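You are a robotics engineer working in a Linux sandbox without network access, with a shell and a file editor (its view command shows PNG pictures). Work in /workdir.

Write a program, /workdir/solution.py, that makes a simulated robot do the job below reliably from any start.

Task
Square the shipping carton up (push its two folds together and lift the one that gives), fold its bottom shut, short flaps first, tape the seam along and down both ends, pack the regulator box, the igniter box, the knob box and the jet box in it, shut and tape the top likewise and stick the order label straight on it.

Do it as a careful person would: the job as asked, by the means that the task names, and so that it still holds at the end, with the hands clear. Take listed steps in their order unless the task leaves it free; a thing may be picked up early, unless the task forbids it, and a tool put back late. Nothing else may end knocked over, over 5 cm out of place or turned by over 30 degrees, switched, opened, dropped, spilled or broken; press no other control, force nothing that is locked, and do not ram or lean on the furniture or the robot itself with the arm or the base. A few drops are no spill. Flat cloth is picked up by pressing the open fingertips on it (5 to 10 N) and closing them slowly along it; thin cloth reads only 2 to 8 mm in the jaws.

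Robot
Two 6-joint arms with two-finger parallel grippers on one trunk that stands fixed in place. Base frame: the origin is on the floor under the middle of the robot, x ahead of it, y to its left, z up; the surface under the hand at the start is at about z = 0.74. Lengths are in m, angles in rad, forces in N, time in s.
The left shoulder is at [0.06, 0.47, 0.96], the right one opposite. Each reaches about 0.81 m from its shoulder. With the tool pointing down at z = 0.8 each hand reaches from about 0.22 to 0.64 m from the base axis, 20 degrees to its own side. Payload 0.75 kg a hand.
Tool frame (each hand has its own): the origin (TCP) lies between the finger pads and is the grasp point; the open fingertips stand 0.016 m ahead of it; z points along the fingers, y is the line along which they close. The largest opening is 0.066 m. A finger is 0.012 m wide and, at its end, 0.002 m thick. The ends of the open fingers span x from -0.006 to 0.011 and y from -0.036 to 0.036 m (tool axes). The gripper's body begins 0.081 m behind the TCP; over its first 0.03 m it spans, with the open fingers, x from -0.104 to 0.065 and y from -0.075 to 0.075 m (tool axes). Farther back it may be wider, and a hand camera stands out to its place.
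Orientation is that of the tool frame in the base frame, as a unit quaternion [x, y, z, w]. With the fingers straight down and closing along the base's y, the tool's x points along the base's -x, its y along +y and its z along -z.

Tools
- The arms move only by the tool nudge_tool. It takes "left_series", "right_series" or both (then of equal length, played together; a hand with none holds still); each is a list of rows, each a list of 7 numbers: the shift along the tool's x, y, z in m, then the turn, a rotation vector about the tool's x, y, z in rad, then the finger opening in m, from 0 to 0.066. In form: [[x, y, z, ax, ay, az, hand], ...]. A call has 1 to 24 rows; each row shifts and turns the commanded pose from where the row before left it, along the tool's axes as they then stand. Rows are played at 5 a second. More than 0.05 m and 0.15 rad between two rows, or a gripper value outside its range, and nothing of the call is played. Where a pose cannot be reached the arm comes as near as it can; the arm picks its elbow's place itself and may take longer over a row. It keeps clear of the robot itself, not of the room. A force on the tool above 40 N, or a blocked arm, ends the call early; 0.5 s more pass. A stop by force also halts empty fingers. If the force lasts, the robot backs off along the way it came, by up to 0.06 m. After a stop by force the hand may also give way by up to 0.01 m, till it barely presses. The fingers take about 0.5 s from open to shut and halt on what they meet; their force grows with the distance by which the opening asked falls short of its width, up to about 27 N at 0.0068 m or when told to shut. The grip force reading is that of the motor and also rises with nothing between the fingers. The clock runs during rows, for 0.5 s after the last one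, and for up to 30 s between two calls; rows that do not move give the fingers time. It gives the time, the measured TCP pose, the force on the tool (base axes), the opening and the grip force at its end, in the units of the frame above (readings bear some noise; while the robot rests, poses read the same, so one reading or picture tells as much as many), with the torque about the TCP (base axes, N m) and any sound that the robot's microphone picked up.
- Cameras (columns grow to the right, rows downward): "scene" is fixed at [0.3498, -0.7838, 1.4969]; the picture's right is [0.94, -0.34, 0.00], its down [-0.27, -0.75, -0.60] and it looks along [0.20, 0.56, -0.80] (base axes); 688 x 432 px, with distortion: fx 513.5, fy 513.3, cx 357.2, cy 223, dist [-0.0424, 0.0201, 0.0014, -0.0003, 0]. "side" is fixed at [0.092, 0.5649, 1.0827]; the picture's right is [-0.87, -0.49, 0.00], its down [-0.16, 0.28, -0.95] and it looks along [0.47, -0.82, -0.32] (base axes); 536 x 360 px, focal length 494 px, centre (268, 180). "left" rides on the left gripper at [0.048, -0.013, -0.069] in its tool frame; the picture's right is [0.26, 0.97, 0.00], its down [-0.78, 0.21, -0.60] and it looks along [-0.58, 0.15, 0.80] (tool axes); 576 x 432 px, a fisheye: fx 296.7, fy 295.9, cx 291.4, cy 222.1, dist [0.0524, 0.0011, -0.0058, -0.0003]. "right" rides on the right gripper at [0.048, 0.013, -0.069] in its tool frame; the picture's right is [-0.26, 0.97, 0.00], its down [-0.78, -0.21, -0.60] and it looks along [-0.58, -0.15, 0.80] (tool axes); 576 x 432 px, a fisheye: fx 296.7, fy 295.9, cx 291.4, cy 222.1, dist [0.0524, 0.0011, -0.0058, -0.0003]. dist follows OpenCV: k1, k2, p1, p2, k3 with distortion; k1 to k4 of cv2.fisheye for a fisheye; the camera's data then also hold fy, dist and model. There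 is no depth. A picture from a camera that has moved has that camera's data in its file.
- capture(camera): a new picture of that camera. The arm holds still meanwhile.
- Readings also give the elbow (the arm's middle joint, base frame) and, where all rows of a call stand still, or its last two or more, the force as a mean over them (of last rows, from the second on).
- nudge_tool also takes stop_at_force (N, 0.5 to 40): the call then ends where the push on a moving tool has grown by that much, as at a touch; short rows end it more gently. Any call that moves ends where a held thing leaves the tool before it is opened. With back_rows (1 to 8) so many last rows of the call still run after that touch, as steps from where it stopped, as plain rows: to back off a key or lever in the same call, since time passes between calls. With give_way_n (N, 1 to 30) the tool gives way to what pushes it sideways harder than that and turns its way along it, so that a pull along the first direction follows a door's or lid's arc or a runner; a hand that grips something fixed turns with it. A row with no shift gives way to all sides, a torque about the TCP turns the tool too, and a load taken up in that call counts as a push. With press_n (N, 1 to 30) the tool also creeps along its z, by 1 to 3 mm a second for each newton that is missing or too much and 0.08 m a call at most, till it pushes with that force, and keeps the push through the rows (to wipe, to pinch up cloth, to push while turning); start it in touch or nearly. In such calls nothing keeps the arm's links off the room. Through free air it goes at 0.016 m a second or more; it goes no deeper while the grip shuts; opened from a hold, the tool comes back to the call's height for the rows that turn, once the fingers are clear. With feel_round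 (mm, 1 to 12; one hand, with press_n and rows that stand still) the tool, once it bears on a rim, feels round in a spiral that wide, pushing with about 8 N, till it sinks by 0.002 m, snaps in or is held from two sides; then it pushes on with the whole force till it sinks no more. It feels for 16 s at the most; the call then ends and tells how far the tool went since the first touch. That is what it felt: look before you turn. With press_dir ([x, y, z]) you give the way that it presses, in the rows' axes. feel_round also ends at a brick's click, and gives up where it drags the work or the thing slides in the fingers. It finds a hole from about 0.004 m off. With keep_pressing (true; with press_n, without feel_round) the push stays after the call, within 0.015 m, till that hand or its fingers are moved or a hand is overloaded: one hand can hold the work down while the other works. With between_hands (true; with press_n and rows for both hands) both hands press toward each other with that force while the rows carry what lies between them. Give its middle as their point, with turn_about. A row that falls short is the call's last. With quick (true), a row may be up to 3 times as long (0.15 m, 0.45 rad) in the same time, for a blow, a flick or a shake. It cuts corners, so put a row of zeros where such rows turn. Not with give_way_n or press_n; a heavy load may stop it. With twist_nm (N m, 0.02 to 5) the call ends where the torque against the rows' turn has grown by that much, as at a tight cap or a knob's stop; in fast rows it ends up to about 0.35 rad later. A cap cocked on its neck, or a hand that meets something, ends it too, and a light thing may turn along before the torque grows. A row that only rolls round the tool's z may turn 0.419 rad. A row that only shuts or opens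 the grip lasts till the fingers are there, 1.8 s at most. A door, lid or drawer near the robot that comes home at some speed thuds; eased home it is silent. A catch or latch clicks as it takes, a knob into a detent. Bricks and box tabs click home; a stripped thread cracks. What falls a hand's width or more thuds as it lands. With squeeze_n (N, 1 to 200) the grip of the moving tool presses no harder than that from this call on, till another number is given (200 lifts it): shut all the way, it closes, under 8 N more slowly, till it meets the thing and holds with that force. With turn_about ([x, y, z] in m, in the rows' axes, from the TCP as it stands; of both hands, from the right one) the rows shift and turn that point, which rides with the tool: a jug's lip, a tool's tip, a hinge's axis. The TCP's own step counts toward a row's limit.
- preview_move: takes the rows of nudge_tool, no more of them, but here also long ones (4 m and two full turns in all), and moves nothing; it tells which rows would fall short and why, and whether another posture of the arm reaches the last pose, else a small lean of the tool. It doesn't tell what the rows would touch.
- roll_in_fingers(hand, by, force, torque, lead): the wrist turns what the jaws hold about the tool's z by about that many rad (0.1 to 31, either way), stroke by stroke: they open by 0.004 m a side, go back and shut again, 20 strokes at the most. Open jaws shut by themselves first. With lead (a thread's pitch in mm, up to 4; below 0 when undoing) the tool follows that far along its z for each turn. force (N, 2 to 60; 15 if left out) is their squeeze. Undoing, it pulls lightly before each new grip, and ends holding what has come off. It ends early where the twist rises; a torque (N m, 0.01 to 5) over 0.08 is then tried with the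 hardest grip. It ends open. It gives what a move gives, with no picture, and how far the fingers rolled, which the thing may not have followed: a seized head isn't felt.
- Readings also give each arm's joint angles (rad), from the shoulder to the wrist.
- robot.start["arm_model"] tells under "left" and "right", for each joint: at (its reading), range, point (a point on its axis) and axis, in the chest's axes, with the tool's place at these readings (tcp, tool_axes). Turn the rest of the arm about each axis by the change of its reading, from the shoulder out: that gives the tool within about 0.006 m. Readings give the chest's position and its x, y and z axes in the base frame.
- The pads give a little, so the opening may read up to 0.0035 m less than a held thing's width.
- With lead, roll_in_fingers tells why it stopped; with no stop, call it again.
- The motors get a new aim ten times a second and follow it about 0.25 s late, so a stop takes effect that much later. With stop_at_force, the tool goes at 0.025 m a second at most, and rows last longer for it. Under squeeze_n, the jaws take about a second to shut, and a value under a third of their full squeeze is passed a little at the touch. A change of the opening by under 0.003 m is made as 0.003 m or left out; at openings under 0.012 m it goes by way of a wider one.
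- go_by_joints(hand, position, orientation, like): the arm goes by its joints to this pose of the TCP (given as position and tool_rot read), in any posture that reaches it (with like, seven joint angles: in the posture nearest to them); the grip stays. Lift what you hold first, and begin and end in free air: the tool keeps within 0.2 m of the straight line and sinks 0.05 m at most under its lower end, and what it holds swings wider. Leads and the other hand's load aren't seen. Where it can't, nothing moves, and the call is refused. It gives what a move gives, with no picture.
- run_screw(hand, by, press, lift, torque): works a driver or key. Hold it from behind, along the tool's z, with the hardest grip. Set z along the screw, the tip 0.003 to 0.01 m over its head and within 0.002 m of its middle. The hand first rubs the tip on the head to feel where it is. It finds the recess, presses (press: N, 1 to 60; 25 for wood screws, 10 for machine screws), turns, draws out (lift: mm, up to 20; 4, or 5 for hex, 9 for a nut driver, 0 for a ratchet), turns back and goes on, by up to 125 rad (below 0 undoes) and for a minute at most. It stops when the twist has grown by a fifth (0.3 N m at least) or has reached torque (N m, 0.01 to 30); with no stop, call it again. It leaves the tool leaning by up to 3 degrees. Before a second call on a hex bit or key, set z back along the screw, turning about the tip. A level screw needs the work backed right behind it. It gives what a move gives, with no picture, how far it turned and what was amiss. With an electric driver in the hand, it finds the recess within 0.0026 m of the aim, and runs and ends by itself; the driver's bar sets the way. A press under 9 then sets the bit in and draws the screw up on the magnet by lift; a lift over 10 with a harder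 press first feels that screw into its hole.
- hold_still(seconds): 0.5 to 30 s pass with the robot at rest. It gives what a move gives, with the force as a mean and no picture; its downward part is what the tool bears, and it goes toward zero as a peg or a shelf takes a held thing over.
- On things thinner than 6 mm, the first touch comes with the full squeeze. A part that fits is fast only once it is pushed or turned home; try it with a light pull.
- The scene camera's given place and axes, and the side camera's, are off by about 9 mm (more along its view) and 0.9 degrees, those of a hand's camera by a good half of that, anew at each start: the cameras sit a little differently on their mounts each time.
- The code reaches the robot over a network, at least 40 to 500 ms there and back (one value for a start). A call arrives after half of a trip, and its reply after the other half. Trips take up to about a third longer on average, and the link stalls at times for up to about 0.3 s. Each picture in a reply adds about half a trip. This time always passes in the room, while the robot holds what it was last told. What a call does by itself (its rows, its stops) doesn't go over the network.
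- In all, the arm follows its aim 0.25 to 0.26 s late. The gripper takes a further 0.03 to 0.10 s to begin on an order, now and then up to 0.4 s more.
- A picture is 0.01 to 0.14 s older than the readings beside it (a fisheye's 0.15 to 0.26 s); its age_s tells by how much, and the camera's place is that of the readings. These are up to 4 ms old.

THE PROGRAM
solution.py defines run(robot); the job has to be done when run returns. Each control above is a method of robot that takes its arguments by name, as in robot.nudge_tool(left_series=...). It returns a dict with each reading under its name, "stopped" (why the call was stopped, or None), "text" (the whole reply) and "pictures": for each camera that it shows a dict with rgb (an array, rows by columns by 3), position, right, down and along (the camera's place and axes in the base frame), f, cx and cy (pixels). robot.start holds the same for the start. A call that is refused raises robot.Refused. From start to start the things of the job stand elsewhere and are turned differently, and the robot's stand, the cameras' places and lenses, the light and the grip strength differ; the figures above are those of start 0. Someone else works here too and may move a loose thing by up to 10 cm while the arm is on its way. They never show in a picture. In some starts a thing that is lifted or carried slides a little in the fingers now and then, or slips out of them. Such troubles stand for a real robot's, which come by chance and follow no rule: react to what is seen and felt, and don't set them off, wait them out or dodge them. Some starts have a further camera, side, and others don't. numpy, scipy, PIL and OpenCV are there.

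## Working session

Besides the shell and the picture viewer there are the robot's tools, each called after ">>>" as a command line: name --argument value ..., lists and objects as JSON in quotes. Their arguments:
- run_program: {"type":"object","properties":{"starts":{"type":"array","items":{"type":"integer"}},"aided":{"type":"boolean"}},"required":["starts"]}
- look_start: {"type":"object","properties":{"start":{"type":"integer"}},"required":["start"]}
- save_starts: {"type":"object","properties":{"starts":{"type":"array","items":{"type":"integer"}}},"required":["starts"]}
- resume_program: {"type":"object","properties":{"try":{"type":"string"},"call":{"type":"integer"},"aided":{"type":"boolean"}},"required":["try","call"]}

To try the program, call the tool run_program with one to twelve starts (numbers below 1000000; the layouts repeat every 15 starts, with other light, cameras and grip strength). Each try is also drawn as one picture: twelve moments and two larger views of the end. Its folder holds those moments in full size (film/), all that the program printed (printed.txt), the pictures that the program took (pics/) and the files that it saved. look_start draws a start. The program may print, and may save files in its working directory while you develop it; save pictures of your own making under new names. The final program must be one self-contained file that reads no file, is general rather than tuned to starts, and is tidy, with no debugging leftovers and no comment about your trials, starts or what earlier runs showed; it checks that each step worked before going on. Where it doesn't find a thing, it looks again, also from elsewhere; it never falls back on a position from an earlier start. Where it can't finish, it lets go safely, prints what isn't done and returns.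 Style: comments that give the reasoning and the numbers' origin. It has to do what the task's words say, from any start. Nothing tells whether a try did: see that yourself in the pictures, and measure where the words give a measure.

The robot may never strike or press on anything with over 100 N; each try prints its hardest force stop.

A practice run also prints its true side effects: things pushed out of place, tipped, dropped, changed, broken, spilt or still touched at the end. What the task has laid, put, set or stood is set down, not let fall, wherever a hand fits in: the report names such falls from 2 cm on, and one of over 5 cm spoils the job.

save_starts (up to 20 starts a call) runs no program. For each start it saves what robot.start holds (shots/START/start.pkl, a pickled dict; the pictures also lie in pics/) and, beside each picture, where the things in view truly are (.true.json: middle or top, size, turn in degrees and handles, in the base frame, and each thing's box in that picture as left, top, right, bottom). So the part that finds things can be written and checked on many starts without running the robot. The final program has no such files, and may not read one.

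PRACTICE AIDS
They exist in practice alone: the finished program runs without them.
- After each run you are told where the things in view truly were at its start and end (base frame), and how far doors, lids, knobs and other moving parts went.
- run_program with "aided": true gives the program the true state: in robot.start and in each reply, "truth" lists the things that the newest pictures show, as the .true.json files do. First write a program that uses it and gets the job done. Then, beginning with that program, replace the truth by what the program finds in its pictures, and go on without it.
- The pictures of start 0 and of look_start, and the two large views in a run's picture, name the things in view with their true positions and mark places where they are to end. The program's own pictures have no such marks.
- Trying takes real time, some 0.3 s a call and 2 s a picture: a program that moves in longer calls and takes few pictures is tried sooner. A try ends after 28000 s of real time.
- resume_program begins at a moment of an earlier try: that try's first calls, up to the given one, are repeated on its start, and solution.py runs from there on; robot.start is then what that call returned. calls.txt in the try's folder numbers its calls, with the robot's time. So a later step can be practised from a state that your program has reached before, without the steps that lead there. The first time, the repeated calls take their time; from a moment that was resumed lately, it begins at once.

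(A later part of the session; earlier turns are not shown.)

```bash
cd /workdir && for d in runs/134_*; do echo == $d; RUN=$(basename $d) dev/lg "roller|REALIGN|MISHAP|AGAIN|stroke|taped|NO CHAIN|gun home|TROUBLE|gun search" 130; RUN=$(basename $d) dev/lg . 130 | grep -B4 "SAVED gun"; done
```

```text
== runs/134_start1036
 gun search [99 28 0 0] [0.53 -0.417 19.794] None
 roller -4 -2 seam -3 tilt 0.0 0.97 47 0.32
stroke rip, rip | rip, rip, rip rip, rip rip, rip, rip | rip rip | | 0.1 0.0007
taped [1 1 1] True
jaws [('r', 21.7)]
485 r [0.481 -0.529 0.914] miss [1 1 -3] [0 0 0] F [-8 0 -4] g 21.7
496 r [0.48 -0.53 0.988] miss [0 0 -5] [1 1 0] F [-6 4 -5] g 21.7
497 l [0.376 -0.07 0.945] miss [0 -9 31] [-3 -2 -1] F [-3 1 19] g 65.8
SAVED gun 134_start1036 call 236
== runs/134_start1047
 gun search [92 27 0 0] [0.476 -0.571 -7.872] None
 roller 8 0 seam -1 tilt 2.5 0.95 48 0.34
 roller -1 0 seam -1 tilt 0.0 0.96 47 0.34
stroke rip | rip rip, rip, rip rip, rip rip, rip | rip | rip | 0.1 0.0
taped [1 1 1] True
jaws [('r', 22.0)]
479 r [0.48 -0.531 0.915] miss [0 -1 -2] [0 0 0] F [-8 1 -4] g 22.0
490 r [0.477 -0.531 0.987] miss [-3 -1 -6] [0 1 0] F [-5 4 -4] g 22.0
491 l [0.387 -0.085 0.945] miss [1 -6 32] [-3 -2 0] F [-4 3 19] g 65.4
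SAVED gun 134_start1047 call 237
== runs/134_start1058
 gun search [84 0 0 0] [0.618 -0.595 18.72] None
 roller 29 1 seam -4 tilt 10.4 0.87 50 0.39
 roller -4 2 seam -4 tilt -0.4 0.98 48 0.4
stroke rip, rip | rip rip, rip rip, rip rip, rip | | | 0.112 0.0002
taped [1 0 1] False
AGAIN shut and tape the bottom
 gun search [81 0 0 0] [0.63 -0.585 19.773] None
 roller 28 3 seam 20 tilt 8.6 0.87 49 0.09
 roller 19 -3 seam 20 tilt 0.4 0.98 48 0.08
MISHAP the tape has not taken
taped [1 0 1] False
AGAIN shut and tape the bottom
 gun search [85 0 0 0] [0.629 -0.586 19.788] None
 roller 27 2 seam 0 tilt 8.6 0.87 49 0.02
 roller 0 0 seam 0 tilt -0.4 0.98 48 0.02
stroke rip | rip rip, rip, rip rip, rip rip, rip, rip | | | 0.112 0.0002
taped [1 0 1] False
AGAIN shut and tape the bottom
 gun search [80 0 0 0] [0.625 -0.589 19.869] None
 roller 21 -3 seam 0 tilt 8.2 0.9 48 0.08
 roller 1 1 seam 20 tilt -0.4 0.98 48 0.08
 roller 20 1 seam 0 tilt 0.4 0.98 48 0.08
 roller 2 4 seam 20 tilt 0.4 0.97 48 0.08
stroke rip | | | | 0.106 0.0004
taped [1 0 1] False
AGAIN shut and tape the bottom
REALIGN [-0.02 0.003 1.868]
 gun search [79 13 0 0] [0.626 -0.586 19.99] None
 roller 36 3 seam 20 tilt 11.1 0.84 50 0.09
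 roller 20 -5 seam 20 tilt 0.4 0.98 48 0.09
stroke rip | snap | | | 0.112 0.0003
taped [1 0 1] False
AGAIN shut and tape the bottom
 gun search [84 0 0 0] [0.626 -0.587 19.961] None
MISHAP gun stopped in row 20 (right hand): the held thing left the tool; the commanded pose is now the measured one
 gun search [66 0 0 0] [0.499 -0.57 -20.249] None
 gun search [190 0 0 0] [0.511 -0.599 31.195] None
 gun search [292 0 0 0] [0.51 -0.599 31.219] None
 roller 32 -2 seam 0 tilt 10.7 0.87 49 0.0
 roller 0 -2 seam 0 tilt -0.7 0.96 47 0.01
stroke rip | rip rip, rip rip, rip rip, rip, rip | rip | | 0.1 0.0003
taped [1 1 1] True
jaws [('r', 21.9)]
449 r [0.479 -0.531 0.914] miss [-1 -1 -4] [0 0 0] F [-8 0 -5] g 21.9
460 r [0.476 -0.531 0.987] miss [-4 -1 -6] [0 1 0] F [-5 4 -5] g 21.9
461 l [0.383 -0.077 0.944] miss [3 -9 30] [-3 -2 0] F [-3 3 18] g 65.5
SAVED gun 134_start1058 call 212
--
jaws [('r', 21.9)]
642 r [0.481 -0.53 0.914] miss [1 0 -4] [0 0 0] F [-7 0 -4] g 21.9
653 r [0.479 -0.531 0.987] miss [-1 -1 -6] [0 1 0] F [-4 4 -4] g 21.9
654 l [0.386 -0.071 0.945] miss [0 -5 31] [-2 -2 -1] F [-2 3 18] g 65.8
SAVED gun 134_start1058 call 286
--
jaws [('r', 21.9)]
804 r [0.481 -0.53 0.915] miss [1 0 -3] [0 0 0] F [-8 0 -5] g 21.9
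815 r [0.478 -0.53 0.987] miss [-2 0 -6] [0 1 0] F [-4 4 -4] g 21.9
816 l [0.392 -0.067 0.944] miss [3 -4 30] [-3 -2 -1] F [-3 2 18] g 65.8
SAVED gun 134_start1058 call 356
--
jaws [('r', 21.9)]
996 r [0.481 -0.53 0.914] miss [1 0 -4] [0 0 0] F [-8 0 -4] g 21.9
1007 r [0.48 -0.531 0.988] miss [0 -1 -5] [0 1 0] F [-5 4 -4] g 21.9
1008 l [0.395 -0.073 0.944] miss [2 -6 31] [-3 -2 -1] F [-2 3 18] g 65.3
SAVED gun 134_start1058 call 431
--
jaws [('r', 21.9)]
1230 r [0.481 -0.53 0.914] miss [1 0 -4] [0 0 0] F [-9 0 -4] g 21.9
1241 r [0.478 -0.531 0.986] miss [-2 -1 -7] [0 1 0] F [-5 3 -4] g 21.9
1242 l [0.377 -0.078 0.944] miss [1 -6 31] [-3 -3 -1] F [-2 2 20] g 65.8
SAVED gun 134_start1058 call 529
--
jaws [('r', 21.9)]
1491 r [0.479 -0.531 0.915] miss [-1 -1 -3] [0 0 0] F [-8 1 -4] g 21.9
1502 r [0.477 -0.53 0.987] miss [-3 0 -6] [-1 1 0] F [-4 4 -4] g 21.9
1504 l [0.384 -0.079 0.944] miss [3 -4 30] [-2 -2 -1] F [0 -1 15] g 65.7
SAVED gun 134_start1058 call 630
== runs/134_start1059
 gun search [77 20 0 0] [0.468 -0.564 9.465] None
 roller 18 -7 seam -1 tilt 6.1 0.93 48 0.32
 roller -1 -1 seam -1 tilt -0.4 0.98 48 0.31
stroke rip | rip rip, rip, rip rip, rip rip, rip | | | 0.1 0.0005
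taped [1 0 1] False
AGAIN shut and tape the bottom
 gun search [75 33 0 0] [0.479 -0.554 10.395] None
 roller 16 -3 seam 20 tilt 5.4 0.92 48 0.08
 roller 20 -4 seam 20 tilt 0.0 0.98 47 0.08
stroke rip | rip, rip snap, rip rip | | | 0.094 0.0005
taped [1 0 1] False
AGAIN shut and tape the bottom
 gun search [78 21 0 0] [0.475 -0.554 10.308] None
 roller 14 -3 seam 0 tilt 5.0 0.92 47 0.08
 roller 1 2 seam 20 tilt 0.0 0.97 47 0.08
 roller 21 0 seam 20 tilt 0.0 0.98 49 0.08
MISHAP the tape has not taken
taped [1 0 1] False
AGAIN shut and tape the bottom
REALIGN [-0.021 0.005 1.685]
 gun search [75 27 0 0] [0.472 -0.561 10.405] None
 roller 16 -1 seam 20 tilt 5.7 0.91 47 0.09
 roller 19 -4 seam 20 tilt -0.7 0.97 47 0.09
MISHAP the tape has not taken
taped [1 0 1] False
AGAIN shut and tape the bottom
 gun search [79 31 0 0] [0.472 -0.559 10.909] None
 roller 16 -2 seam 0 tilt 5.0 0.92 47 0.0
 roller -1 1 seam 0 tilt -0.4 0.96 48 0.01
stroke rip | rip rip, rip, rip rip, rip rip, rip, rip | | | 0.106 0.0003
taped [1 0 1] False
AGAIN shut and tape the bottom
 gun search [68 25 0 0] [0.477 -0.556 10.008] None
 roller 15 -5 seam 0 tilt 5.4 0.92 48 0.02
 roller 0 2 seam 0 tilt -0.4 0.97 48 0.02
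stroke rip | rip rip, rip, rip rip, rip rip, rip, rip rip | | | 0.1 0.0003
taped [1 0 1] False
AGAIN shut and tape the bottom
 gun search [74 27 0 0] [0.476 -0.559 9.977] None
 roller 15 -3 seam 0 tilt 5.0 0.92 47 0.03
 roller 2 0 seam 0 tilt 0.4 0.96 48 0.03
stroke rip | rip rip, rip, rip rip, rip rip, rip, rip | | | 0.1 0.0005
taped [1 0 1] False
AGAIN shut and tape the bottom
 gun search [65 25 0 0] [0.473 -0.557 9.803] None
 roller 14 -5 seam 20 tilt 4.7 0.92 48 0.08
 roller 22 1 seam 20 tilt 0.0 0.97 49 0.08
MISHAP the tape has not taken
taped [1 0 1] False
AGAIN shut and tape the bottom
TROUBLE it did not work in 8 attempts
jaws [('r', 21.8)]
509 r [0.479 -0.529 0.915] miss [-1 1 -3] [0 0 0] F [-10 0 -5] g 21.8
520 r [0.477 -0.531 0.988] miss [-3 -1 -5] [0 1 0] F [-6 4 -4] g 21.8
521 l [0.383 -0.081 0.944] miss [1 -8 30] [-3 -2 0] F [-5 4 19] g 65.5
SAVED gun 134_start1059 call 238
--
jaws [('r', 21.8)]
700 r [0.48 -0.531 0.916] miss [0 -1 -2] [0 0 0] F [-9 0 -5] g 21.8
711 r [0.477 -0.531 0.987] miss [-3 -1 -6] [0 1 0] F [-6 5 -5] g 21.8
712 l [0.39 -0.078 0.944] miss [1 -7 31] [-2 -3 -1] F [-2 2 19] g 65.9
SAVED gun 134_start1059 call 317
--
jaws [('r', 21.8)]
896 r [0.48 -0.529 0.914] miss [0 1 -4] [0 0 0] F [-8 0 -5] g 21.8
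906 r [0.477 -0.53 0.987] miss [-3 0 -6] [0 1 0] F [-6 4 -5] g 21.8
908 l [0.395 -0.08 0.944] miss [3 -4 30] [-3 -3 0] F [-2 2 19] g 65.7
SAVED gun 134_start1059 call 398
--
jaws [('r', 21.8)]
1085 r [0.478 -0.531 0.914] miss [-2 -1 -4] [0 0 0] F [-10 0 -4] g 21.8
1096 r [0.476 -0.532 0.986] miss [-4 -2 -7] [0 1 0] F [-6 4 -5] g 21.8
1097 l [0.375 -0.077 0.944] miss [2 -6 31] [-3 -3 -1] F [-2 2 19] g 65.7
SAVED gun 134_start1059 call 489
--
jaws [('r', 21.8)]
1244 r [0.48 -0.53 0.915] miss [0 0 -3] [0 0 0] F [-10 0 -5] g 21.8
1255 r [0.478 -0.53 0.988] miss [-2 0 -5] [-1 0 0] F [-4 4 -6] g 21.8
1256 l [0.382 -0.072 0.944] miss [3 -5 30] [-2 -2 -1] F [-3 2 19] g 65.7
SAVED gun 134_start1059 call 563
--
jaws [('r', 21.8)]
1432 r [0.478 -0.53 0.913] miss [-2 0 -5] [0 0 0] F [-9 1 -5] g 21.8
1442 r [0.476 -0.531 0.985] miss [-4 -1 -8] [0 1 0] F [-6 6 -5] g 21.8
1443 l [0.384 -0.076 0.945] miss [1 -5 31] [-2 -2 -1] F [-3 2 19] g 65.5
SAVED gun 134_start1059 call 640
--
jaws [('r', 21.8)]
1620 r [0.48 -0.53 0.914] miss [0 0 -4] [0 0 0] F [-9 1 -5] g 21.8
1630 r [0.477 -0.53 0.986] miss [-3 0 -7] [-1 1 0] F [-5 3 -5] g 21.8
1632 l [0.388 -0.08 0.944] miss [2 -6 31] [-3 -2 -1] F [-3 2 20] g 65.3
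SAVED gun 134_start1059 call 717
--
jaws [('r', 21.8)]
1808 r [0.479 -0.53 0.914] miss [-1 0 -4] [-1 0 0] F [-9 0 -5] g 21.8
1819 r [0.476 -0.53 0.987] miss [-4 0 -6] [-1 1 0] F [-7 3 -4] g 21.8
1820 l [0.391 -0.085 0.944] miss [1 -7 31] [-2 -2 -1] F [-1 1 18] g 65.9
SAVED gun 134_start1059 call 795
```

```bash
cd /workdir && for r in 134_start1059 131_start1059 134_start1058 132_start1058 134_start1036; do echo == $r; RUN=$r dev/lg . 130 | grep -m1 -B24 "^stroke"; done
```

```text
== 134_start1059
 heard: rip
544 r [0.578 -0.225 1.094] miss [5 -8 -3] [-1 -1 0] F [3 -3 -8] g 23.9
 heard: rip
551 r [0.538 -0.183 1.117] miss [1 1 8] [2 0 -1] F [6 1 9] g 22.5
 heard: rip, rip, rip
555 r [0.465 -0.127 1.128] miss [-2 1 12] [1 -1 0] F [7 4 5] g 22.7
557 l [0.382 -0.073 0.977] miss [0 0 -2] [0 0 0] F [0 1 -4] g 65.9
560 l [0.445 -0.029 0.962] miss [1 -1 2] [0 0 0] F [-10 8 -2] g 0.0
562 l [0.443 -0.027 0.961] miss [-1 1 1] [0 0 0] F [0 0 -2] g 0.0
564 l [0.449 -0.036 0.944] miss [5 -9 30] [-3 -1 1] F [6 -6 20] g 0.0
 heard: rip, rip
568 r [0.392 -0.072 1.132] miss [-4 0 14] [1 -1 0] F [5 3 2] g 22.1
 heard: rip, rip
574 r [0.295 0.007 1.129] miss [-2 1 13] [0 -3 1] F [-1 -8 1] g 21.8
582 r [0.169 0.101 1.045] miss [-5 2 -6] [0 0 0] F [2 -10 -6] g 21.8
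584 l [0.415 -0.075 0.944] miss [4 -9 32] [-3 -1 1] F [-6 6 14] g 0.0
587 r [0.193 0.08 1.047] miss [-11 5 -6] [1 0 0] F [-3 13 -3] g 22.3
589 r [0.197 0.076 1.045] miss [-11 5 -7] [1 0 0] F [-3 13 -4] g 22.9
590 r [0.2 0.073 1.046] miss [-12 6 -6] [1 0 0] F [-3 13 -4] g 23.5
592 r [0.203 0.072 1.039] miss [-10 5 -4] [1 0 0] F [-4 4 -1] g 23.7
593 r [0.203 0.073 1.022] miss [-10 5 -4] [1 0 0] F [-4 4 0] g 23.7
600 r [0.269 0.019 1.075] miss [-11 5 -1] [0 0 0] F [-1 10 -1] g 22.7
 heard: snap
604 r [0.216 0.063 1.07] miss [-5 2 -6] [-1 -1 0] F [0 -9 -7] g 22.3
stroke rip | rip rip, rip, rip rip, rip rip, rip | | | 0.1 0.0005
== 131_start1059
 heard: rip
834 r [0.532 -0.178 1.115] miss [0 0 12] [2 0 -1] F [3 -1 8] g 22.1
 heard: rip, rip
838 r [0.459 -0.125 1.125] miss [-3 -1 14] [1 -2 -1] F [7 4 5] g 22.1
840 l [0.377 -0.071 0.979] miss [0 -1 0] [0 0 0] F [-1 1 -5] g 65.7
 heard: rip
843 l [0.434 -0.025 0.961] miss [0 0 1] [0 0 0] F [-8 8 -1] g 0.0
846 l [0.438 -0.031 0.943] miss [5 -6 30] [-3 -1 1] F [6 -4 19] g 0.0
 heard: rip, rip
850 r [0.387 -0.071 1.128] miss [-3 -1 16] [1 -2 0] F [6 4 6] g 22.1
 heard: rip, rip
855 r [0.292 0.006 1.124] miss [1 0 13] [0 -3 0] F [0 -8 2] g 21.8
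864 r [0.167 0.097 1.039] miss [-1 2 -8] [0 -1 0] F [1 -11 -6] g 21.8
866 l [0.406 -0.071 0.943] miss [3 -7 32] [-3 -1 0] F [-6 6 15] g 0.0
868 r [0.19 0.076 1.041] miss [-8 4 -8] [0 -1 0] F [-4 14 -4] g 22.7
870 r [0.194 0.073 1.041] miss [-9 5 -9] [1 -1 0] F [-4 13 -4] g 23.3
 heard: rip
871 r [0.196 0.07 1.042] miss [-12 6 -7] [1 0 0] F [-5 14 -4] g 23.7
 heard: rip
873 r [0.197 0.07 1.033] miss [-10 5 -6] [1 0 0] F [-5 5 -2] g 24.1
875 r [0.197 0.07 1.017] miss [-10 5 -6] [1 0 1] F [-4 1 -2] g 24.1
880 r [0.262 0.02 1.069] miss [-10 5 -1] [0 -1 0] F [-2 10 -1] g 23.1
 heard: snap
884 r [0.21 0.062 1.063] miss [-3 1 -7] [-1 -1 -1] F [-1 -8 -7] g 21.8
stroke rip | rip rip, rip rip, rip rip, rip | rip rip | | 0.1 0.0
== 134_start1058
481 r [0.607 -0.238 1.032] miss [1 0 -6] [0 0 0] F [13 2 -2] g 21.9
 heard: rip
484 r [0.576 -0.218 1.049] miss [6 -9 3] [0 -2 -1] F [15 0 -2] g 23.4
 heard: rip, rip
487 r [0.571 -0.216 1.094] miss [4 -8 6] [-1 -2 -1] F [4 -2 -7] g 23.4
 heard: rip
494 r [0.534 -0.175 1.111] miss [0 1 11] [2 -1 -1] F [6 0 8] g 22.3
 heard: rip, rip
498 r [0.463 -0.121 1.119] miss [-2 0 12] [1 -1 0] F [7 5 3] g 22.3
500 l [0.382 -0.069 0.981] miss [1 -1 2] [0 0 0] F [0 0 -4] g 66.0
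504 l [0.442 -0.02 0.959] miss [1 -1 -1] [0 0 0] F [-8 6 0] g 0.0
506 l [0.445 -0.026 0.944] miss [4 -6 30] [-3 -1 1] F [5 -5 20] g 0.0
 heard: rip, rip
510 r [0.391 -0.067 1.122] miss [-5 -1 14] [1 -2 0] F [4 4 1] g 22.2
 heard: rip, rip
516 r [0.295 0.012 1.119] miss [-2 1 12] [0 -2 0] F [-1 -5 0] g 21.9
525 r [0.174 0.104 1.041] miss [-3 4 -5] [0 -1 0] F [1 -11 -6] g 21.9
527 l [0.411 -0.065 0.944] miss [2 -7 32] [-3 -1 1] F [-4 4 15] g 0.0
530 r [0.198 0.083 1.041] miss [-9 6 -7] [0 -1 0] F [-3 14 -4] g 23.6
531 r [0.2 0.082 1.034] miss [-7 5 -3] [1 -1 0] F [-3 0 -2] g 23.6
533 r [0.201 0.082 1.017] miss [-6 6 -4] [1 -1 0] F [-4 2 -2] g 23.6
539 r [0.275 0.024 1.064] miss [-4 4 -3] [-1 -1 0] F [1 8 -3] g 22.2
 heard: snap
542 r [0.215 0.069 1.064] miss [-5 2 -3] [-1 -1 0] F [-1 -8 -6] g 22.1
stroke rip, rip | rip rip, rip rip, rip rip, rip | | | 0.112 0.0002
== 132_start1058
 heard: rip
670 r [0.577 -0.215 1.086] miss [6 -11 -3] [-1 -2 0] F [-6 -6 -8] g 23.4
 heard: rip
677 r [0.534 -0.174 1.114] miss [-2 0 12] [1 -1 -1] F [4 2 4] g 22.1
 heard: rip, rip, rip
682 r [0.462 -0.122 1.122] miss [-2 0 14] [1 -1 -1] F [7 4 6] g 22.1
683 l [0.38 -0.07 0.978] miss [-1 1 -1] [0 0 0] F [0 1 -4] g 66.0
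687 l [0.438 -0.019 0.96] miss [0 0 0] [0 0 0] F [-8 7 -2] g 0.0
689 l [0.441 -0.025 0.944] miss [3 -6 30] [-3 -1 1] F [3 -2 18] g 0.0
 heard: rip, rip
694 r [0.389 -0.068 1.123] miss [-3 1 12] [1 -1 0] F [6 6 7] g 22.1
 heard: rip, rip, rip, rip
699 r [0.292 0.004 1.119] miss [1 1 10] [0 -2 0] F [0 -6 3] g 21.9
708 r [0.164 0.094 1.038] miss [-4 5 -8] [-1 0 0] F [2 -11 -5] g 21.9
710 l [0.41 -0.065 0.944] miss [2 -7 32] [-3 -1 0] F [-3 5 14] g 0.0
713 r [0.19 0.073 1.038] miss [-8 6 -11] [0 0 0] F [-5 13 -3] g 23.2
 heard: rip
714 r [0.191 0.071 1.038] miss [-12 8 -11] [1 0 0] F [-5 14 -4] g 23.6
716 r [0.192 0.07 1.031] miss [-12 7 -8] [1 0 0] F [-5 4 -1] g 23.6
 heard: rip
718 r [0.192 0.07 1.014] miss [-11 7 -7] [1 0 0] F [-4 4 -1] g 23.6
723 r [0.269 0.016 1.062] miss [-4 4 -6] [-1 0 -1] F [2 9 -1] g 22.6
 heard: snap
727 r [0.209 0.058 1.06] miss [-3 2 -7] [-1 0 0] F [-1 -9 -7] g 22.2
stroke rip | rip rip, rip, rip rip, rip rip, rip, rip, rip | rip | rip | 0.106 0.0003
== 134_start1036
 heard: rip, rip
516 r [0.568 -0.218 1.094] miss [4 -10 4] [-1 -2 0] F [3 -2 -5] g 22.7
524 r [0.532 -0.176 1.114] miss [2 0 11] [2 0 -1] F [5 0 11] g 22.0
 heard: rip, rip, rip
528 r [0.46 -0.121 1.123] miss [-1 -1 13] [1 -1 0] F [7 4 4] g 22.0
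529 l [0.374 -0.061 0.979] miss [-1 -1 1] [0 0 0] F [-1 1 -4] g 65.8
532 l [0.439 -0.02 0.96] miss [1 -1 0] [0 0 0] F [-9 7 -1] g 0.0
535 l [0.442 -0.026 0.944] miss [4 -7 30] [-3 -1 1] F [7 -5 20] g 0.0
 heard: rip, rip
539 r [0.389 -0.066 1.124] miss [-4 -3 12] [1 -2 0] F [4 4 1] g 22.0
 heard: rip, rip, rip
544 r [0.295 0.014 1.121] miss [-1 -2 11] [0 -3 0] F [0 -6 2] g 21.7
553 r [0.174 0.108 1.04] miss [-2 0 -7] [0 -1 0] F [2 -7 -4] g 21.7
555 l [0.41 -0.064 0.944] miss [4 -7 32] [-3 -1 1] F [-4 4 14] g 0.0
 heard: rip
558 r [0.195 0.088 1.041] miss [-11 3 -8] [1 0 0] F [-5 13 -3] g 22.7
559 r [0.197 0.084 1.041] miss [-13 3 -8] [2 0 1] F [-6 14 -3] g 23.1
560 r [0.202 0.081 1.041] miss [-13 4 -8] [2 0 1] F [-4 13 -5] g 23.8
 heard: rip
562 r [0.202 0.081 1.033] miss [-13 4 -6] [2 0 1] F [-5 4 -1] g 23.8
563 r [0.203 0.081 1.017] miss [-11 4 -5] [2 0 1] F [-5 5 0] g 23.8
569 r [0.274 0.026 1.064] miss [-4 1 -5] [-1 -1 0] F [1 8 -2] g 22.7
 heard: snap
572 r [0.217 0.072 1.063] miss [-3 -1 -6] [-1 -1 0] F [0 -8 -6] g 22.4
stroke rip, rip | rip, rip, rip rip, rip rip, rip, rip | rip rip | | 0.1 0.0007Traceback (most recent call last):
  File "/workdir/dev/lg", line 9, in <module>
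    if re.search(sys.argv[1] if len(sys.argv)>1 else '.',l): print(l[:int(sys.argv[2]) if len(sys.argv)>2 else 200])
                                                             ~~~~~^^^^^^^^^^^^^^^^^^^^^^^^^^^^^^^^^^^^^^^^^^^^^^^^^^
BrokenPipeError: [Errno 32] Broken pipe
Traceback (most recent call last):
  File "/workdir/dev/lg", line 9, in <module>
    if re.search(sys.argv[1] if len(sys.argv)>1 else '.',l): print(l[:int(sys.argv[2]) if len(sys.argv)>2 else 200])
                                                             ~~~~~^^^^^^^^^^^^^^^^^^^^^^^^^^^^^^^^^^^^^^^^^^^^^^^^^^
BrokenPipeError: [Errno 32] Broken pipe
Traceback (most recent call last):
  File "/workdir/dev/lg", line 9, in <module>
    if re.search(sys.argv[1] if len(sys.argv)>1 else '.',l): print(l[:int(sys.argv[2]) if len(sys.argv)>2 else 200])
                                                             ~~~~~^^^^^^^^^^^^^^^^^^^^^^^^^^^^^^^^^^^^^^^^^^^^^^^^^^
BrokenPipeError: [Errno 32] Broken pipe
```

```bash
cd /workdir; ls; ls src dev | head -100; grep -n "play" src/h_tape.py
```

```text
__pycache__
dev
pics
runs
shots
solution.py
src
start0
dev:
L.py
all.py
ar.py
build
cal1.pkl
cal1.py
cal2.py
cal3.py
cal4.py
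cal5.py
cam0.py
cfg
crop
drop1.py
e1.py
e10.py
e11.py
e12.py
e13.py
e14.py
e15.py
e16.py
e17.py
e18.py
e19.py
e2.py
e20.py
e21.py
e22.py
e23.py
e24.py
e25.py
e26.py
e27.py
e28.py
e29.py
e3.py
e30.py
e31.py
e32.py
e33.py
e34.py
e3b.py
e3c.py
e4.py
e5.py
e6.py
e7.py
e8.py
e9.py
ed.py
edges.json
final_114.py
final_117.py
final_128.py
fl.py
fl2.py
fl3.py
gl
gla.py
gm1.py
gs.py
gun0.py
ih.py
lg
lib0.py
lib1.py
map1.py
mc.py
mc2.py
mc3.py
mk
mk2.py
mock.py
mont.py
pk1.py
pk2.py
pm
raw.py
s1.py
scan.py
sf.py
ss.py
steps0.py
stow0.py
strip
sum
sv.py
sv1.py
sv2.py
sw.py
top.py
tp.py
tr.py
truths.pk
vis0.py
vt.py
x1.py
x2.py
24:def gun_way(place, play=0.001):
26:    it is lifted, for its weight twists it in the fingers by whatever play the head has above the table."""
32:    lift = [raised(start + (SWING_SPOT - start) * s, 58 * s, place[2] + (30 - place[2]) * s, play * (s > 0))
34:    swing = [raised(SWING_SPOT, np.interp(a, (110, last), (58, 90)), a, np.interp(a, (30, 50), (play, 0.06)))
```

```bash
cd /workdir; cat src/h_tape.py
```

```text
# ------------------------------------------------------------------- taping

SWING_SPOT = np.array([0.48, -0.53, 0])   # where the gun is turned round, clear of the carton and the table's edge
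GUN_SPOT = np.array([0.5, -0.56, 10])     # place and heading at which a fallen gun is laid down anew
AIMING = (-0.11, 0.045, -14)              # where the roller is shown to the left camera

# The right hand on the gun's handle, close to the head, in the gun's axes. Its slant keeps
# it off the roll, and keeps the wrist from coming straight in the middle of the seam.
GUN_GRIP = np.array([-0.04, -0.016, -0.004]), frame([sin(36), 0, -cos(36)], -Y)


def gun_axes(carton, lean):
    """The gun hanging head down over the seam and leaning forward."""
    a, b = -Z * cos(lean) - carton.t * sin(lean), Z * sin(lean) - carton.t * cos(lean)
    return np.column_stack([a, b, np.cross(a, b)])


def roller_pose(carton, grip, along, up, lean, aside=0.0, heel=0.0):
    """The hand's pose that brings the gun's roller to a place on the seam."""
    G = turn(carton.t, heel) @ gun_axes(carton, lean)
    return carton.at(along, aside, up) + G @ (grip[0] - ROLLER), G @ grip[1]


def gun_way(place, play=0.001):
    """From the gun at rest to the gun hanging ready. It is stood on its head (193 mm from the grip) before
    it is lifted, for its weight twists it in the fingers by whatever play the head has above the table."""
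    def raised(point, pitch, course, up):
        height = TABLE + 0.193 * sin(pitch) + 0.025 * cos(pitch) + up
        return level(point, height), turn(Z, course) @ turn(Y, pitch) @ GUN_GRIP[1]

    start, last = level(place) + turn(Z, place[2]) @ GUN_GRIP[0], COURSE + 90
    lift = [raised(start + (SWING_SPOT - start) * s, 58 * s, place[2] + (30 - place[2]) * s, play * (s > 0))
            for s in np.linspace(0, 1, 11)]
    swing = [raised(SWING_SPOT, np.interp(a, (110, last), (58, 90)), a, np.interp(a, (30, 50), (play, 0.06)))
             for a in np.linspace(30, last, 16)]
    return lift, swing


def find_gun(rig):
    """Look at the gun from above, until it is seen where it was expected. If it has slipped
    from the hand, it may lie anywhere on the right of the table, any way up."""
    gun, shots = rig.things["tape gun"], []
    for eye, target, roll in VIEWS["right"]:
        if gun:
            eye, target = gun.handle(-0.02) + [-0.07, 0, 0.3], gun.handle(-0.02)
        shots.append(rig.view(rig.right, np.array(eye), level(target, TABLE), roll * (len(shots) > 0)))
        guesses = [Gun(lie, swing=180) for lie in GUN_RESTS]
        merits = [merit(find(shots, guess, (0.2, 0.8, -0.85, -0.15))) for guess in guesses]
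        expected, gun = gun, guesses[np.argmax(merits)] if max(merits) else None
        log("   gun search", np.round(merits), gun and gun.pose, rig.now.get("red tape gun"))  #D
        if (gun and expected and gun.roll == expected.roll
                and np.linalg.norm(gun.handle(-0.09) - expected.handle(-0.09)) < 0.04):
            rig.things["tape gun"] = gun
            return gun
    raise Trouble("the tape gun is not to be seen")


def tipping_ways(gun):
    """Ways to tip a gun that stands on edge onto its side, best hub up. Beyond 25 degrees it goes by itself."""
    ahead, start = gun.axes[:, 0], gun.handle(-0.09)
    for lean, sense, jaw in product((0, 15, -15, 30, -30), (1, -1), (1, -1)):
        R = frame(ahead * sin(lean) - Z * cos(lean), left_of(ahead) * jaw)
        edge = level(start, TABLE) - left_of(ahead) * sense * 0.018
        poses = [(edge + M @ (start - edge), M @ R) for M in (turn(ahead, sense * tip) for tip in (0, 15, 30, 45))]
        yield abs(lean) / 60 + 0.3 * (sense * gun.roll > 0), poses


def laying_ways(gun):
    """Ways to bring a gun that lies on either side to GUN_SPOT.

    Held by the end of its handle, 0.27 from the head, it swings in the jaws until it hangs.
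    Lowered with its head dragging, it lies down to whichever side the hand leads it."""
    ahead, out = gun.axes[:, 0], heading(GUN_SPOT[2])
    start, end = gun.handle(-0.12), Gun().altered(..., GUN_SPOT).handle(-0.12)
    least = wrap(GUN_SPOT[2] + gun.roll - gun.pose[2])
    swings = least, least - np.copysign(360, least)
    # Outward and upward from the grip's last place, and the hand's lean, which first swings the head outward.
    down = ((0.1, 0.28, -15), (0.2, 0.28, 30), (0.14, 0.255, 30), (0.06, 0.228, 25),
            (0, 0.19, 20), (-0.015, 0.137, 15), (0, 0, 0))
    for lean, run, jaw, swing in product((0, 15, -15, 30, -30), (0.1, 0.2, 0), (1, -1), swings):
        def axes(lean, swing=0, jaw=jaw):
            return turn(Z, swing) @ frame(ahead * sin(lean) - Z * cos(lean), left_of(ahead) * jaw)

        top, over = start + ahead * run + Z * 0.28, end + out * 0.1 + Z * 0.28
        poses = [(start, axes(lean)), (start + Z * 0.14, axes(lean))]
        poses += [(top + (over - top) * s, axes(lean * (1 - s), swing * s)) for s in np.linspace(0, 1, 7)]
        poses += [(end + out * along + Z * up, axes(slant * cos(gun.roll), swing)) for along, up, slant in down]
        yield abs(lean) / 60 + abs(run - 0.1) + abs(swing) / 360, poses


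def drag_gun(rig, gun):
    """Pull a fallen gun into the open, with the fingertips pressed on the far side of its roll."""
    arm, pull = rig.right, level(SWING_SPOT - gun.handle(-0.06))
    top = gun.centre + gun.axes @ gun.lie @ HUB - unit(pull) * 0.022 + Z * (0.025 + 0.025 * abs(sin(gun.roll)))

    def pose(arm, key):
        return arm.eased(tipped(top + pull * key[0] + Z * key[1], frame(-Z, left_of(pull), -X)))

    keys = (0, 0.015), (0, -0.03), (0.8, -0.02), (0.8, 0.07)
    hover(rig, [arm], pose, keys, 0)
    rig.follow({arm: through([pose(arm, key) for key in keys], 0.007)}, [arm])
    log("   lay drag", rig.now.get("red tape gun"))  #D
    gun.pose[:2] += 0.8 * pull[:2]


def lay_gun(rig, gun):
    """Bring a fallen gun a step nearer to lying hub up at GUN_SPOT."""
    arm, others, on_edge = rig.right, rig.faces(gun)[1:], abs(gun.roll) == 90
    ways = tipping_ways(gun) if on_edge else laying_ways(gun)
    options = [(cost, [offset(poses[0], Z * 0.12)] + poses, poses) for cost, poses in ways
               if clearance(np.vstack([hand_balls(pose, 0.05) for pose in poses]), others) > 0.005]
    try:
        poses = rig.approach(arm, options, 0.05)
    except Trouble:
        return drag_gun(rig, gun)
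    rig.go({arm: offset(poses[0], Z * 0.05)}, exact=True)
    rig.go({arm: poses[0]}, 0.01, exact=True)
    rig.grasp(arm, gun, 0.015, 0.036)
    rig.follow({arm: through(poses, 0.01, 0.08)}, [arm])
    rig.release(arm, 0.05)
    rig.go({arm: offset(arm.aim, Z * 0.02, 0.1)})
    log("   lay", rig.now.get("red tape gun"))  #D
    if not on_edge:
        rig.things["tape gun"] = Gun().altered(..., GUN_SPOT)


def fetch_gun(rig):
    """Take the gun and let it hang ready over SWING_SPOT.
    For that it has to lie hub up, pointing away from the robot and clear of the carton."""
    arm = rig.right
    for _ in range(6):
        gun = find_gun(rig)
        lift, swing = gun_way(gun.pose)
        poses = [offset(lift[0], Z * 0.12)] + lift + swing + [roller_pose(rig.things["carton"], GUN_GRIP, *AIMING)]
        lies_well = gun.roll == 0 and abs(gun.pose[2] - 15) < 35 and gun.pose[1] < -0.38
        if lies_well and arm.postures(through(poses, 0.03, 0.15)):
            break
        lay_gun(rig, gun)
    else:
        raise Trouble("the tape gun cannot be laid ready")
    rig.approach(arm, [(0, poses, None)], 0.05)
    gun.swing = 20   # From this near, only the round hub may show.
    confirm(rig, arm, gun)
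    lift, swing = gun_way(gun.pose)
    rig.go({arm: offset(lift[0], Z * 0.05)}, exact=True)
    rig.go({arm: lift[0]}, 0.01, exact=True)
    rig.grasp(arm, gun, 0.015, 0.036)   # The handle is 20 by 29 mm.
    if rig.gun_home is None:
        rig.gun_home = gun.pose.copy()
    rig.follow({arm: through(lift, 0.012, 0.06)}, [arm])
    rig.follow({arm: through(swing, 0.02, 0.1)})


def stow_gun(rig):
    """Lay the gun back where it was first taken from."""
    arm = rig.right
    lift, swing = gun_way(rig.gun_home, 0.008)   # Pushed along the table, the head would dig in.
    rig.go({arm: (level(swing[-1][0], arm.aim[0][2]), swing[-1][1])}, 0.03)
    rig.follow({arm: through([arm.aim] + swing[::-1], 0.02, 0.1)})
    rig.follow({arm: through(lift[::-1], 0.012, 0.06)}, [arm])
    rig.release(arm, 0.05)
    rig.things["tape gun"].pose = rig.gun_home.copy()
    rig.go({arm: offset(arm.aim, Z * 0.08, 0.05)})


def gun_at_home(rig):
    """Whether the gun lies as it was found, well within the 5 cm and 30 degrees that the task allows."""
    gun = find_gun(rig)
    miss = gun.pose - rig.gun_home
    log("gun home", miss)  #D
    return gun.roll == 0 and np.linalg.norm(miss[:2]) < 0.035 and abs(wrap(miss[2])) < 20


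def return_gun(rig):
    if not gun_at_home(rig):
        fetch_gun(rig)
        stow_gun(rig)


def gun_miss(shot, carton, along, up, lean):
    """From a picture taken along the seam: how far the roller lies beside the seam and above
    the place that it was sent to, and by what angle (rad) the gun hangs over to that side."""
    steps = np.arange(-90, 91)[:, None, None] * 0.001

    def tape_round(spot):
        middle = carton.at(along, 0, up) + gun_axes(carton, lean) @ (spot - ROLLER)
        return sample(shot.colour("tape"), shot.pixels(middle + steps * carton.v + steps[30:-30].swapaxes(0, 1) * Z))

    # The tape round the roller is 48 mm wide, with other colours beside it and below.
    band = np.pad(np.ones((49, 15), np.float32), ((6, 6), (16, 0)))
    match = cv2.matchTemplate(tape_round(ROLLER - Y * 0.008), band, cv2.TM_CCOEFF_NORMED)
    i, j = np.unravel_index(match.argmax(), match.shape)
    roll = tape_round(np.array([0.062, -0.036, 0]))[:, 50:70].mean(1) > 0.5   # its face, 80 mm above the roller
    if match.max() < 0.5 or not 30 < roll.sum() < 65:
        raise Trouble("the gun is not over the seam")
    # The seam is the one dark line on the top.
    top = carton.at(along + 0.045) + steps[65:116] * carton.v + steps[70:111].swapaxes(0, 1) * carton.t
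    bright = sample(shot.tone, shot.pixels(top))[..., 2].mean(1)
    dip = (bright[:-10] + bright[10:]) / 2 - bright[5:-5]
    seam = (dip.argmax() - 20) * (dip.max() > 0.08)
    log("   roller", i - 60, j - 32, "seam", seam, "tilt", np.degrees((i + 30 - np.flatnonzero(roll).mean()) / 80).round(1), match.max().round(2), roll.sum(), dip.max().round(2))  #D
    return (i - 60 - seam) * 0.001, (j - 32) * 0.001, (i + 30 - np.flatnonzero(roll).mean()) / 80


def aim_gun(rig):
    """The gun turns and slides in the fingers, and its tape takes only within 15 mm of the seam and about 5 degrees
    of straight. So the camera of the hand that holds the flaps measures it. Returns the true grip."""
    carton, (left, right), grip = rig.things["carton"], rig.arms, GUN_GRIP
    rig.go({right: (level(right.aim[0], roller_pose(carton, grip, *AIMING)[0][2]), right.aim[1])})
    for _ in range(4):
        rig.go({right: roller_pose(carton, grip, *AIMING)}, exact=True)
        aside, up, tilt = gun_miss(rig.look(left), carton, *AIMING)
        M = rot(-Y * tilt)
        grip = ROLLER + M @ (grip[0] - ROLLER + X * up + Z * aside), M @ grip[1]
        rig.held = grip; rig.state()  #D
        if np.hypot(aside, up) < 0.006 and abs(tilt) < 0.04:
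            break
    return grip


def run_tape(rig, grip):
    """One stroke: up the far end wall, along the seam and down the near end wall, where the blade cuts.
    The left hand holds the flaps until the tape does, and then keeps the carton from sliding.
    Tape that takes is heard to rip off the roll. Returns whether it was laid in one piece."""
    carton, (left, right) = rig.things["carton"], rig.arms

    def roll(*keys, step=0.006):
        """Lead the roller through places (along, up, lean, ...), and return what was heard meanwhile."""
        rig.heard, poses = "", [roller_pose(carton, grip, *key) for key in keys]
        rig.follow({right: through([right.aim] + poses, step, 0.05)}, [right])
        rig.state(keys[-1])  #D
        return rig.heard

    def steady(across, up):
        """The left fingertips on the top, with the hand leaning out of the gun's way."""
        away = carton.t * cos(63) + carton.v * sin(63)
        return tipped(carton.at(0, across, up), frame(-Z - away, left_of(away), Z))

    # Broken off at the near corner, the stroke would leave the gun tied to the carton.
    if not right.postures([roller_pose(carton, grip, 0.15, -0.008, 58)]):
        raise Trouble("the seam's end is out of reach")
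    roll((-0.15, 0.03, -22), step=0.012)
    rig.go({right: roller_pose(carton, grip, -0.15, -0.038, -26)}, 0.012, exact=True)
    # The roller meets an end wall 0.1355 from the middle. Pressed there, it sags by 0.8 of what it is aimed beyond.
    for along in (-0.104, -0.094, -0.084):
        sag = 0.8 * (along + 0.127)
        if "rip" in roll((along, sag - 0.048, -26)):
            break
    far = roll((along + 0.003, sag - 0.006, -26))
    # Pressed on the top, the hand gives way by 5 mm and 2.5 degrees toward the far side.
    give = -0.004, 2.5
    # The roller passes the corners in the air: pressed over them, it would twist the gun in the fingers.
    top = roll((-0.142, 0, -24), (-0.136, 0.022, -18), (-0.107, 0.022, -10), (-0.107, -0.003, -8, *give))
    top += roll((-0.05, -0.003, 2, *give))
    if "rip" not in far or "snap" in top:
        raise Trouble("the tape has not taken")
    rig.shift({left: Z * 0.065})
    left.grip = 0
    rig.go({left: steady(0.062, 0.02)}, exact=True)
    rig.go({left: steady(0.062, -0.026)}, 0.006, [left])
    top += roll((0.02, -0.003, 8, *give))
    top += roll((0.112, -0.003, 18, *give))
    top += roll((0.12, 0.022, 22), (0.146, 0.016, 42), (0.15, -0.008, 58))
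    rig.go({left: steady(0.012, -0.028)}, 0.01, [left])   # In line with the push, so that the carton does not turn.
    # Pressed on the wall, the gun turns in the jaws and forces them open: by 3 mm, and its blade would cut too soon.
    near, gap = "", right.gap
    for along in np.arange(0.112, 0.08, -0.006):
        near += roll((along, -0.006, 58), step=0.004)
        if right.gap > gap + 0.0016 or along < 0.101 and "rip" in near:
            break
    near += roll((along, -0.016, 58))
    tail = roll((along, -0.033, 58))
    # Swung back upright, the gun brings its blade into the tape.
    roll((0.14, -0.042, 48), (0.155, -0.046, 20), (0.165, -0.046, 8))
    roll((0.24, -0.046, 8))
    log("stroke", *[h.replace("heard:", "") + " |" for h in (far, top, near, tail)], round(along, 3), round(right.gap - gap, 4))  #D
    return "rip" in near + tail and "snap" not in top + near


def ready_gun(rig):
    """Fetch and aim the gun. If it slips, the left hand goes on holding the flaps while it is taken up again."""
    pressing = rig.left.aim
    for _ in range(2):
        try:
            fetch_gun(rig)
            # A stop of one hand lets the other go slack too, and the roller would catch on flaps that have risen.
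            rig.go({rig.left: pressing}, 0.005, [rig.left])
            rig.save("gun")  #D
            return aim_gun(rig)
        except Trouble as trouble:
            if rig.right.held:
                raise
            print(f"Mishap with the tape gun: {trouble}")
            log("MISHAP gun", trouble)  #D
            rig.back_off(rig.right)
    raise Trouble("the tape gun is not in the hand")


def seal(rig):
    """Fold the long flaps and tape them. Whatever happens meanwhile, the gun goes back to its place."""
    (left, right), rig.strip_whole = rig.arms, False
    carton = realign(rig)
    fold_long_flaps(rig)
    before = carton.centre
    locate([rig.view(right, carton.at(-0.24, -0.1, 0.24), carton.centre)], carton)
    if np.linalg.norm(carton.centre - before) > 0.025:
        raise Trouble("the carton has slid from under the hand")
    rig.shift({left: -Z * 0.012}, touching=[left])
    try:
        rig.strip_whole = run_tape(rig, ready_gun(rig))
    finally:
        if right.held:   # The gun rises clear of flaps that may spring up. Much higher, the arm would not reach.
            clear = roller_pose(carton, GUN_GRIP, 0, 0.075, 0)[0][2]
            rig.shift({right: Z * min(clear - right.aim[0][2], 0.12) - carton.v * 0.05})
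        rig.shift({left: Z * 0.1 + carton.v * 0.05})
        rig.rest(left)
        if right.held:
            stow_gun(rig)


def tape_along(shots, line, across):
    """The share of a line's points that are taped. Glare changes the tape's colour, so it is told by being unlike
    the card on both sides: bare card differs by under 0.02, tape in one shot or another by over 0.08."""
    # Three lines on the card to one side, three on the tape (which is 48 mm wide) and three to the other side.
    offsets = np.array([-0.054, -0.048, -0.042, -0.011, 0.006, 0.011, 0.042, 0.048, 0.054])
    unlike = []
    for shot in shots:
        tone = sample(shot.tone, shot.pixels(line + offsets[:, None, None] * across))
        one, middle, other = tone[..., :2].reshape(3, 3, -1, 2).mean(1)
        unlike.append(np.linalg.norm([one - middle, other - middle], axis=-1).min(0) * (tone[..., 2].min(0) > -1.8))
    return (np.max(unlike, axis=0) > 0.045).mean()


def sealed(rig):
    """Whether one strip of tape is seen along the whole seam and 30 mm or more down both end walls."""
    carton = rig.things["carton"]
    carton, shots = examine(rig, carton.altered(slice(4, 8), 90), carton.altered(slice(4, 8), (50, 90, 50, 90)))
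    shares = [tape_along(shots, np.linspace(carton.at(-0.116), carton.at(0.116)), carton.v)]
    for arm in rig.arms:
        shot = rig.view(arm, carton.at(0.27 * arm.sign, -0.02, 0.11), carton.at(0.1 * arm.sign))
        ends = [carton.at((HALF_LONG + CARD) * arm.sign, 0, up) for up in (-0.01, -0.03)]
        shares.append(tape_along([shot], np.linspace(*ends), carton.v))
    log("taped", np.round(shares, 2), rig.strip_whole)  #D
    return rig.strip_whole and min(shares) > 0.7
```

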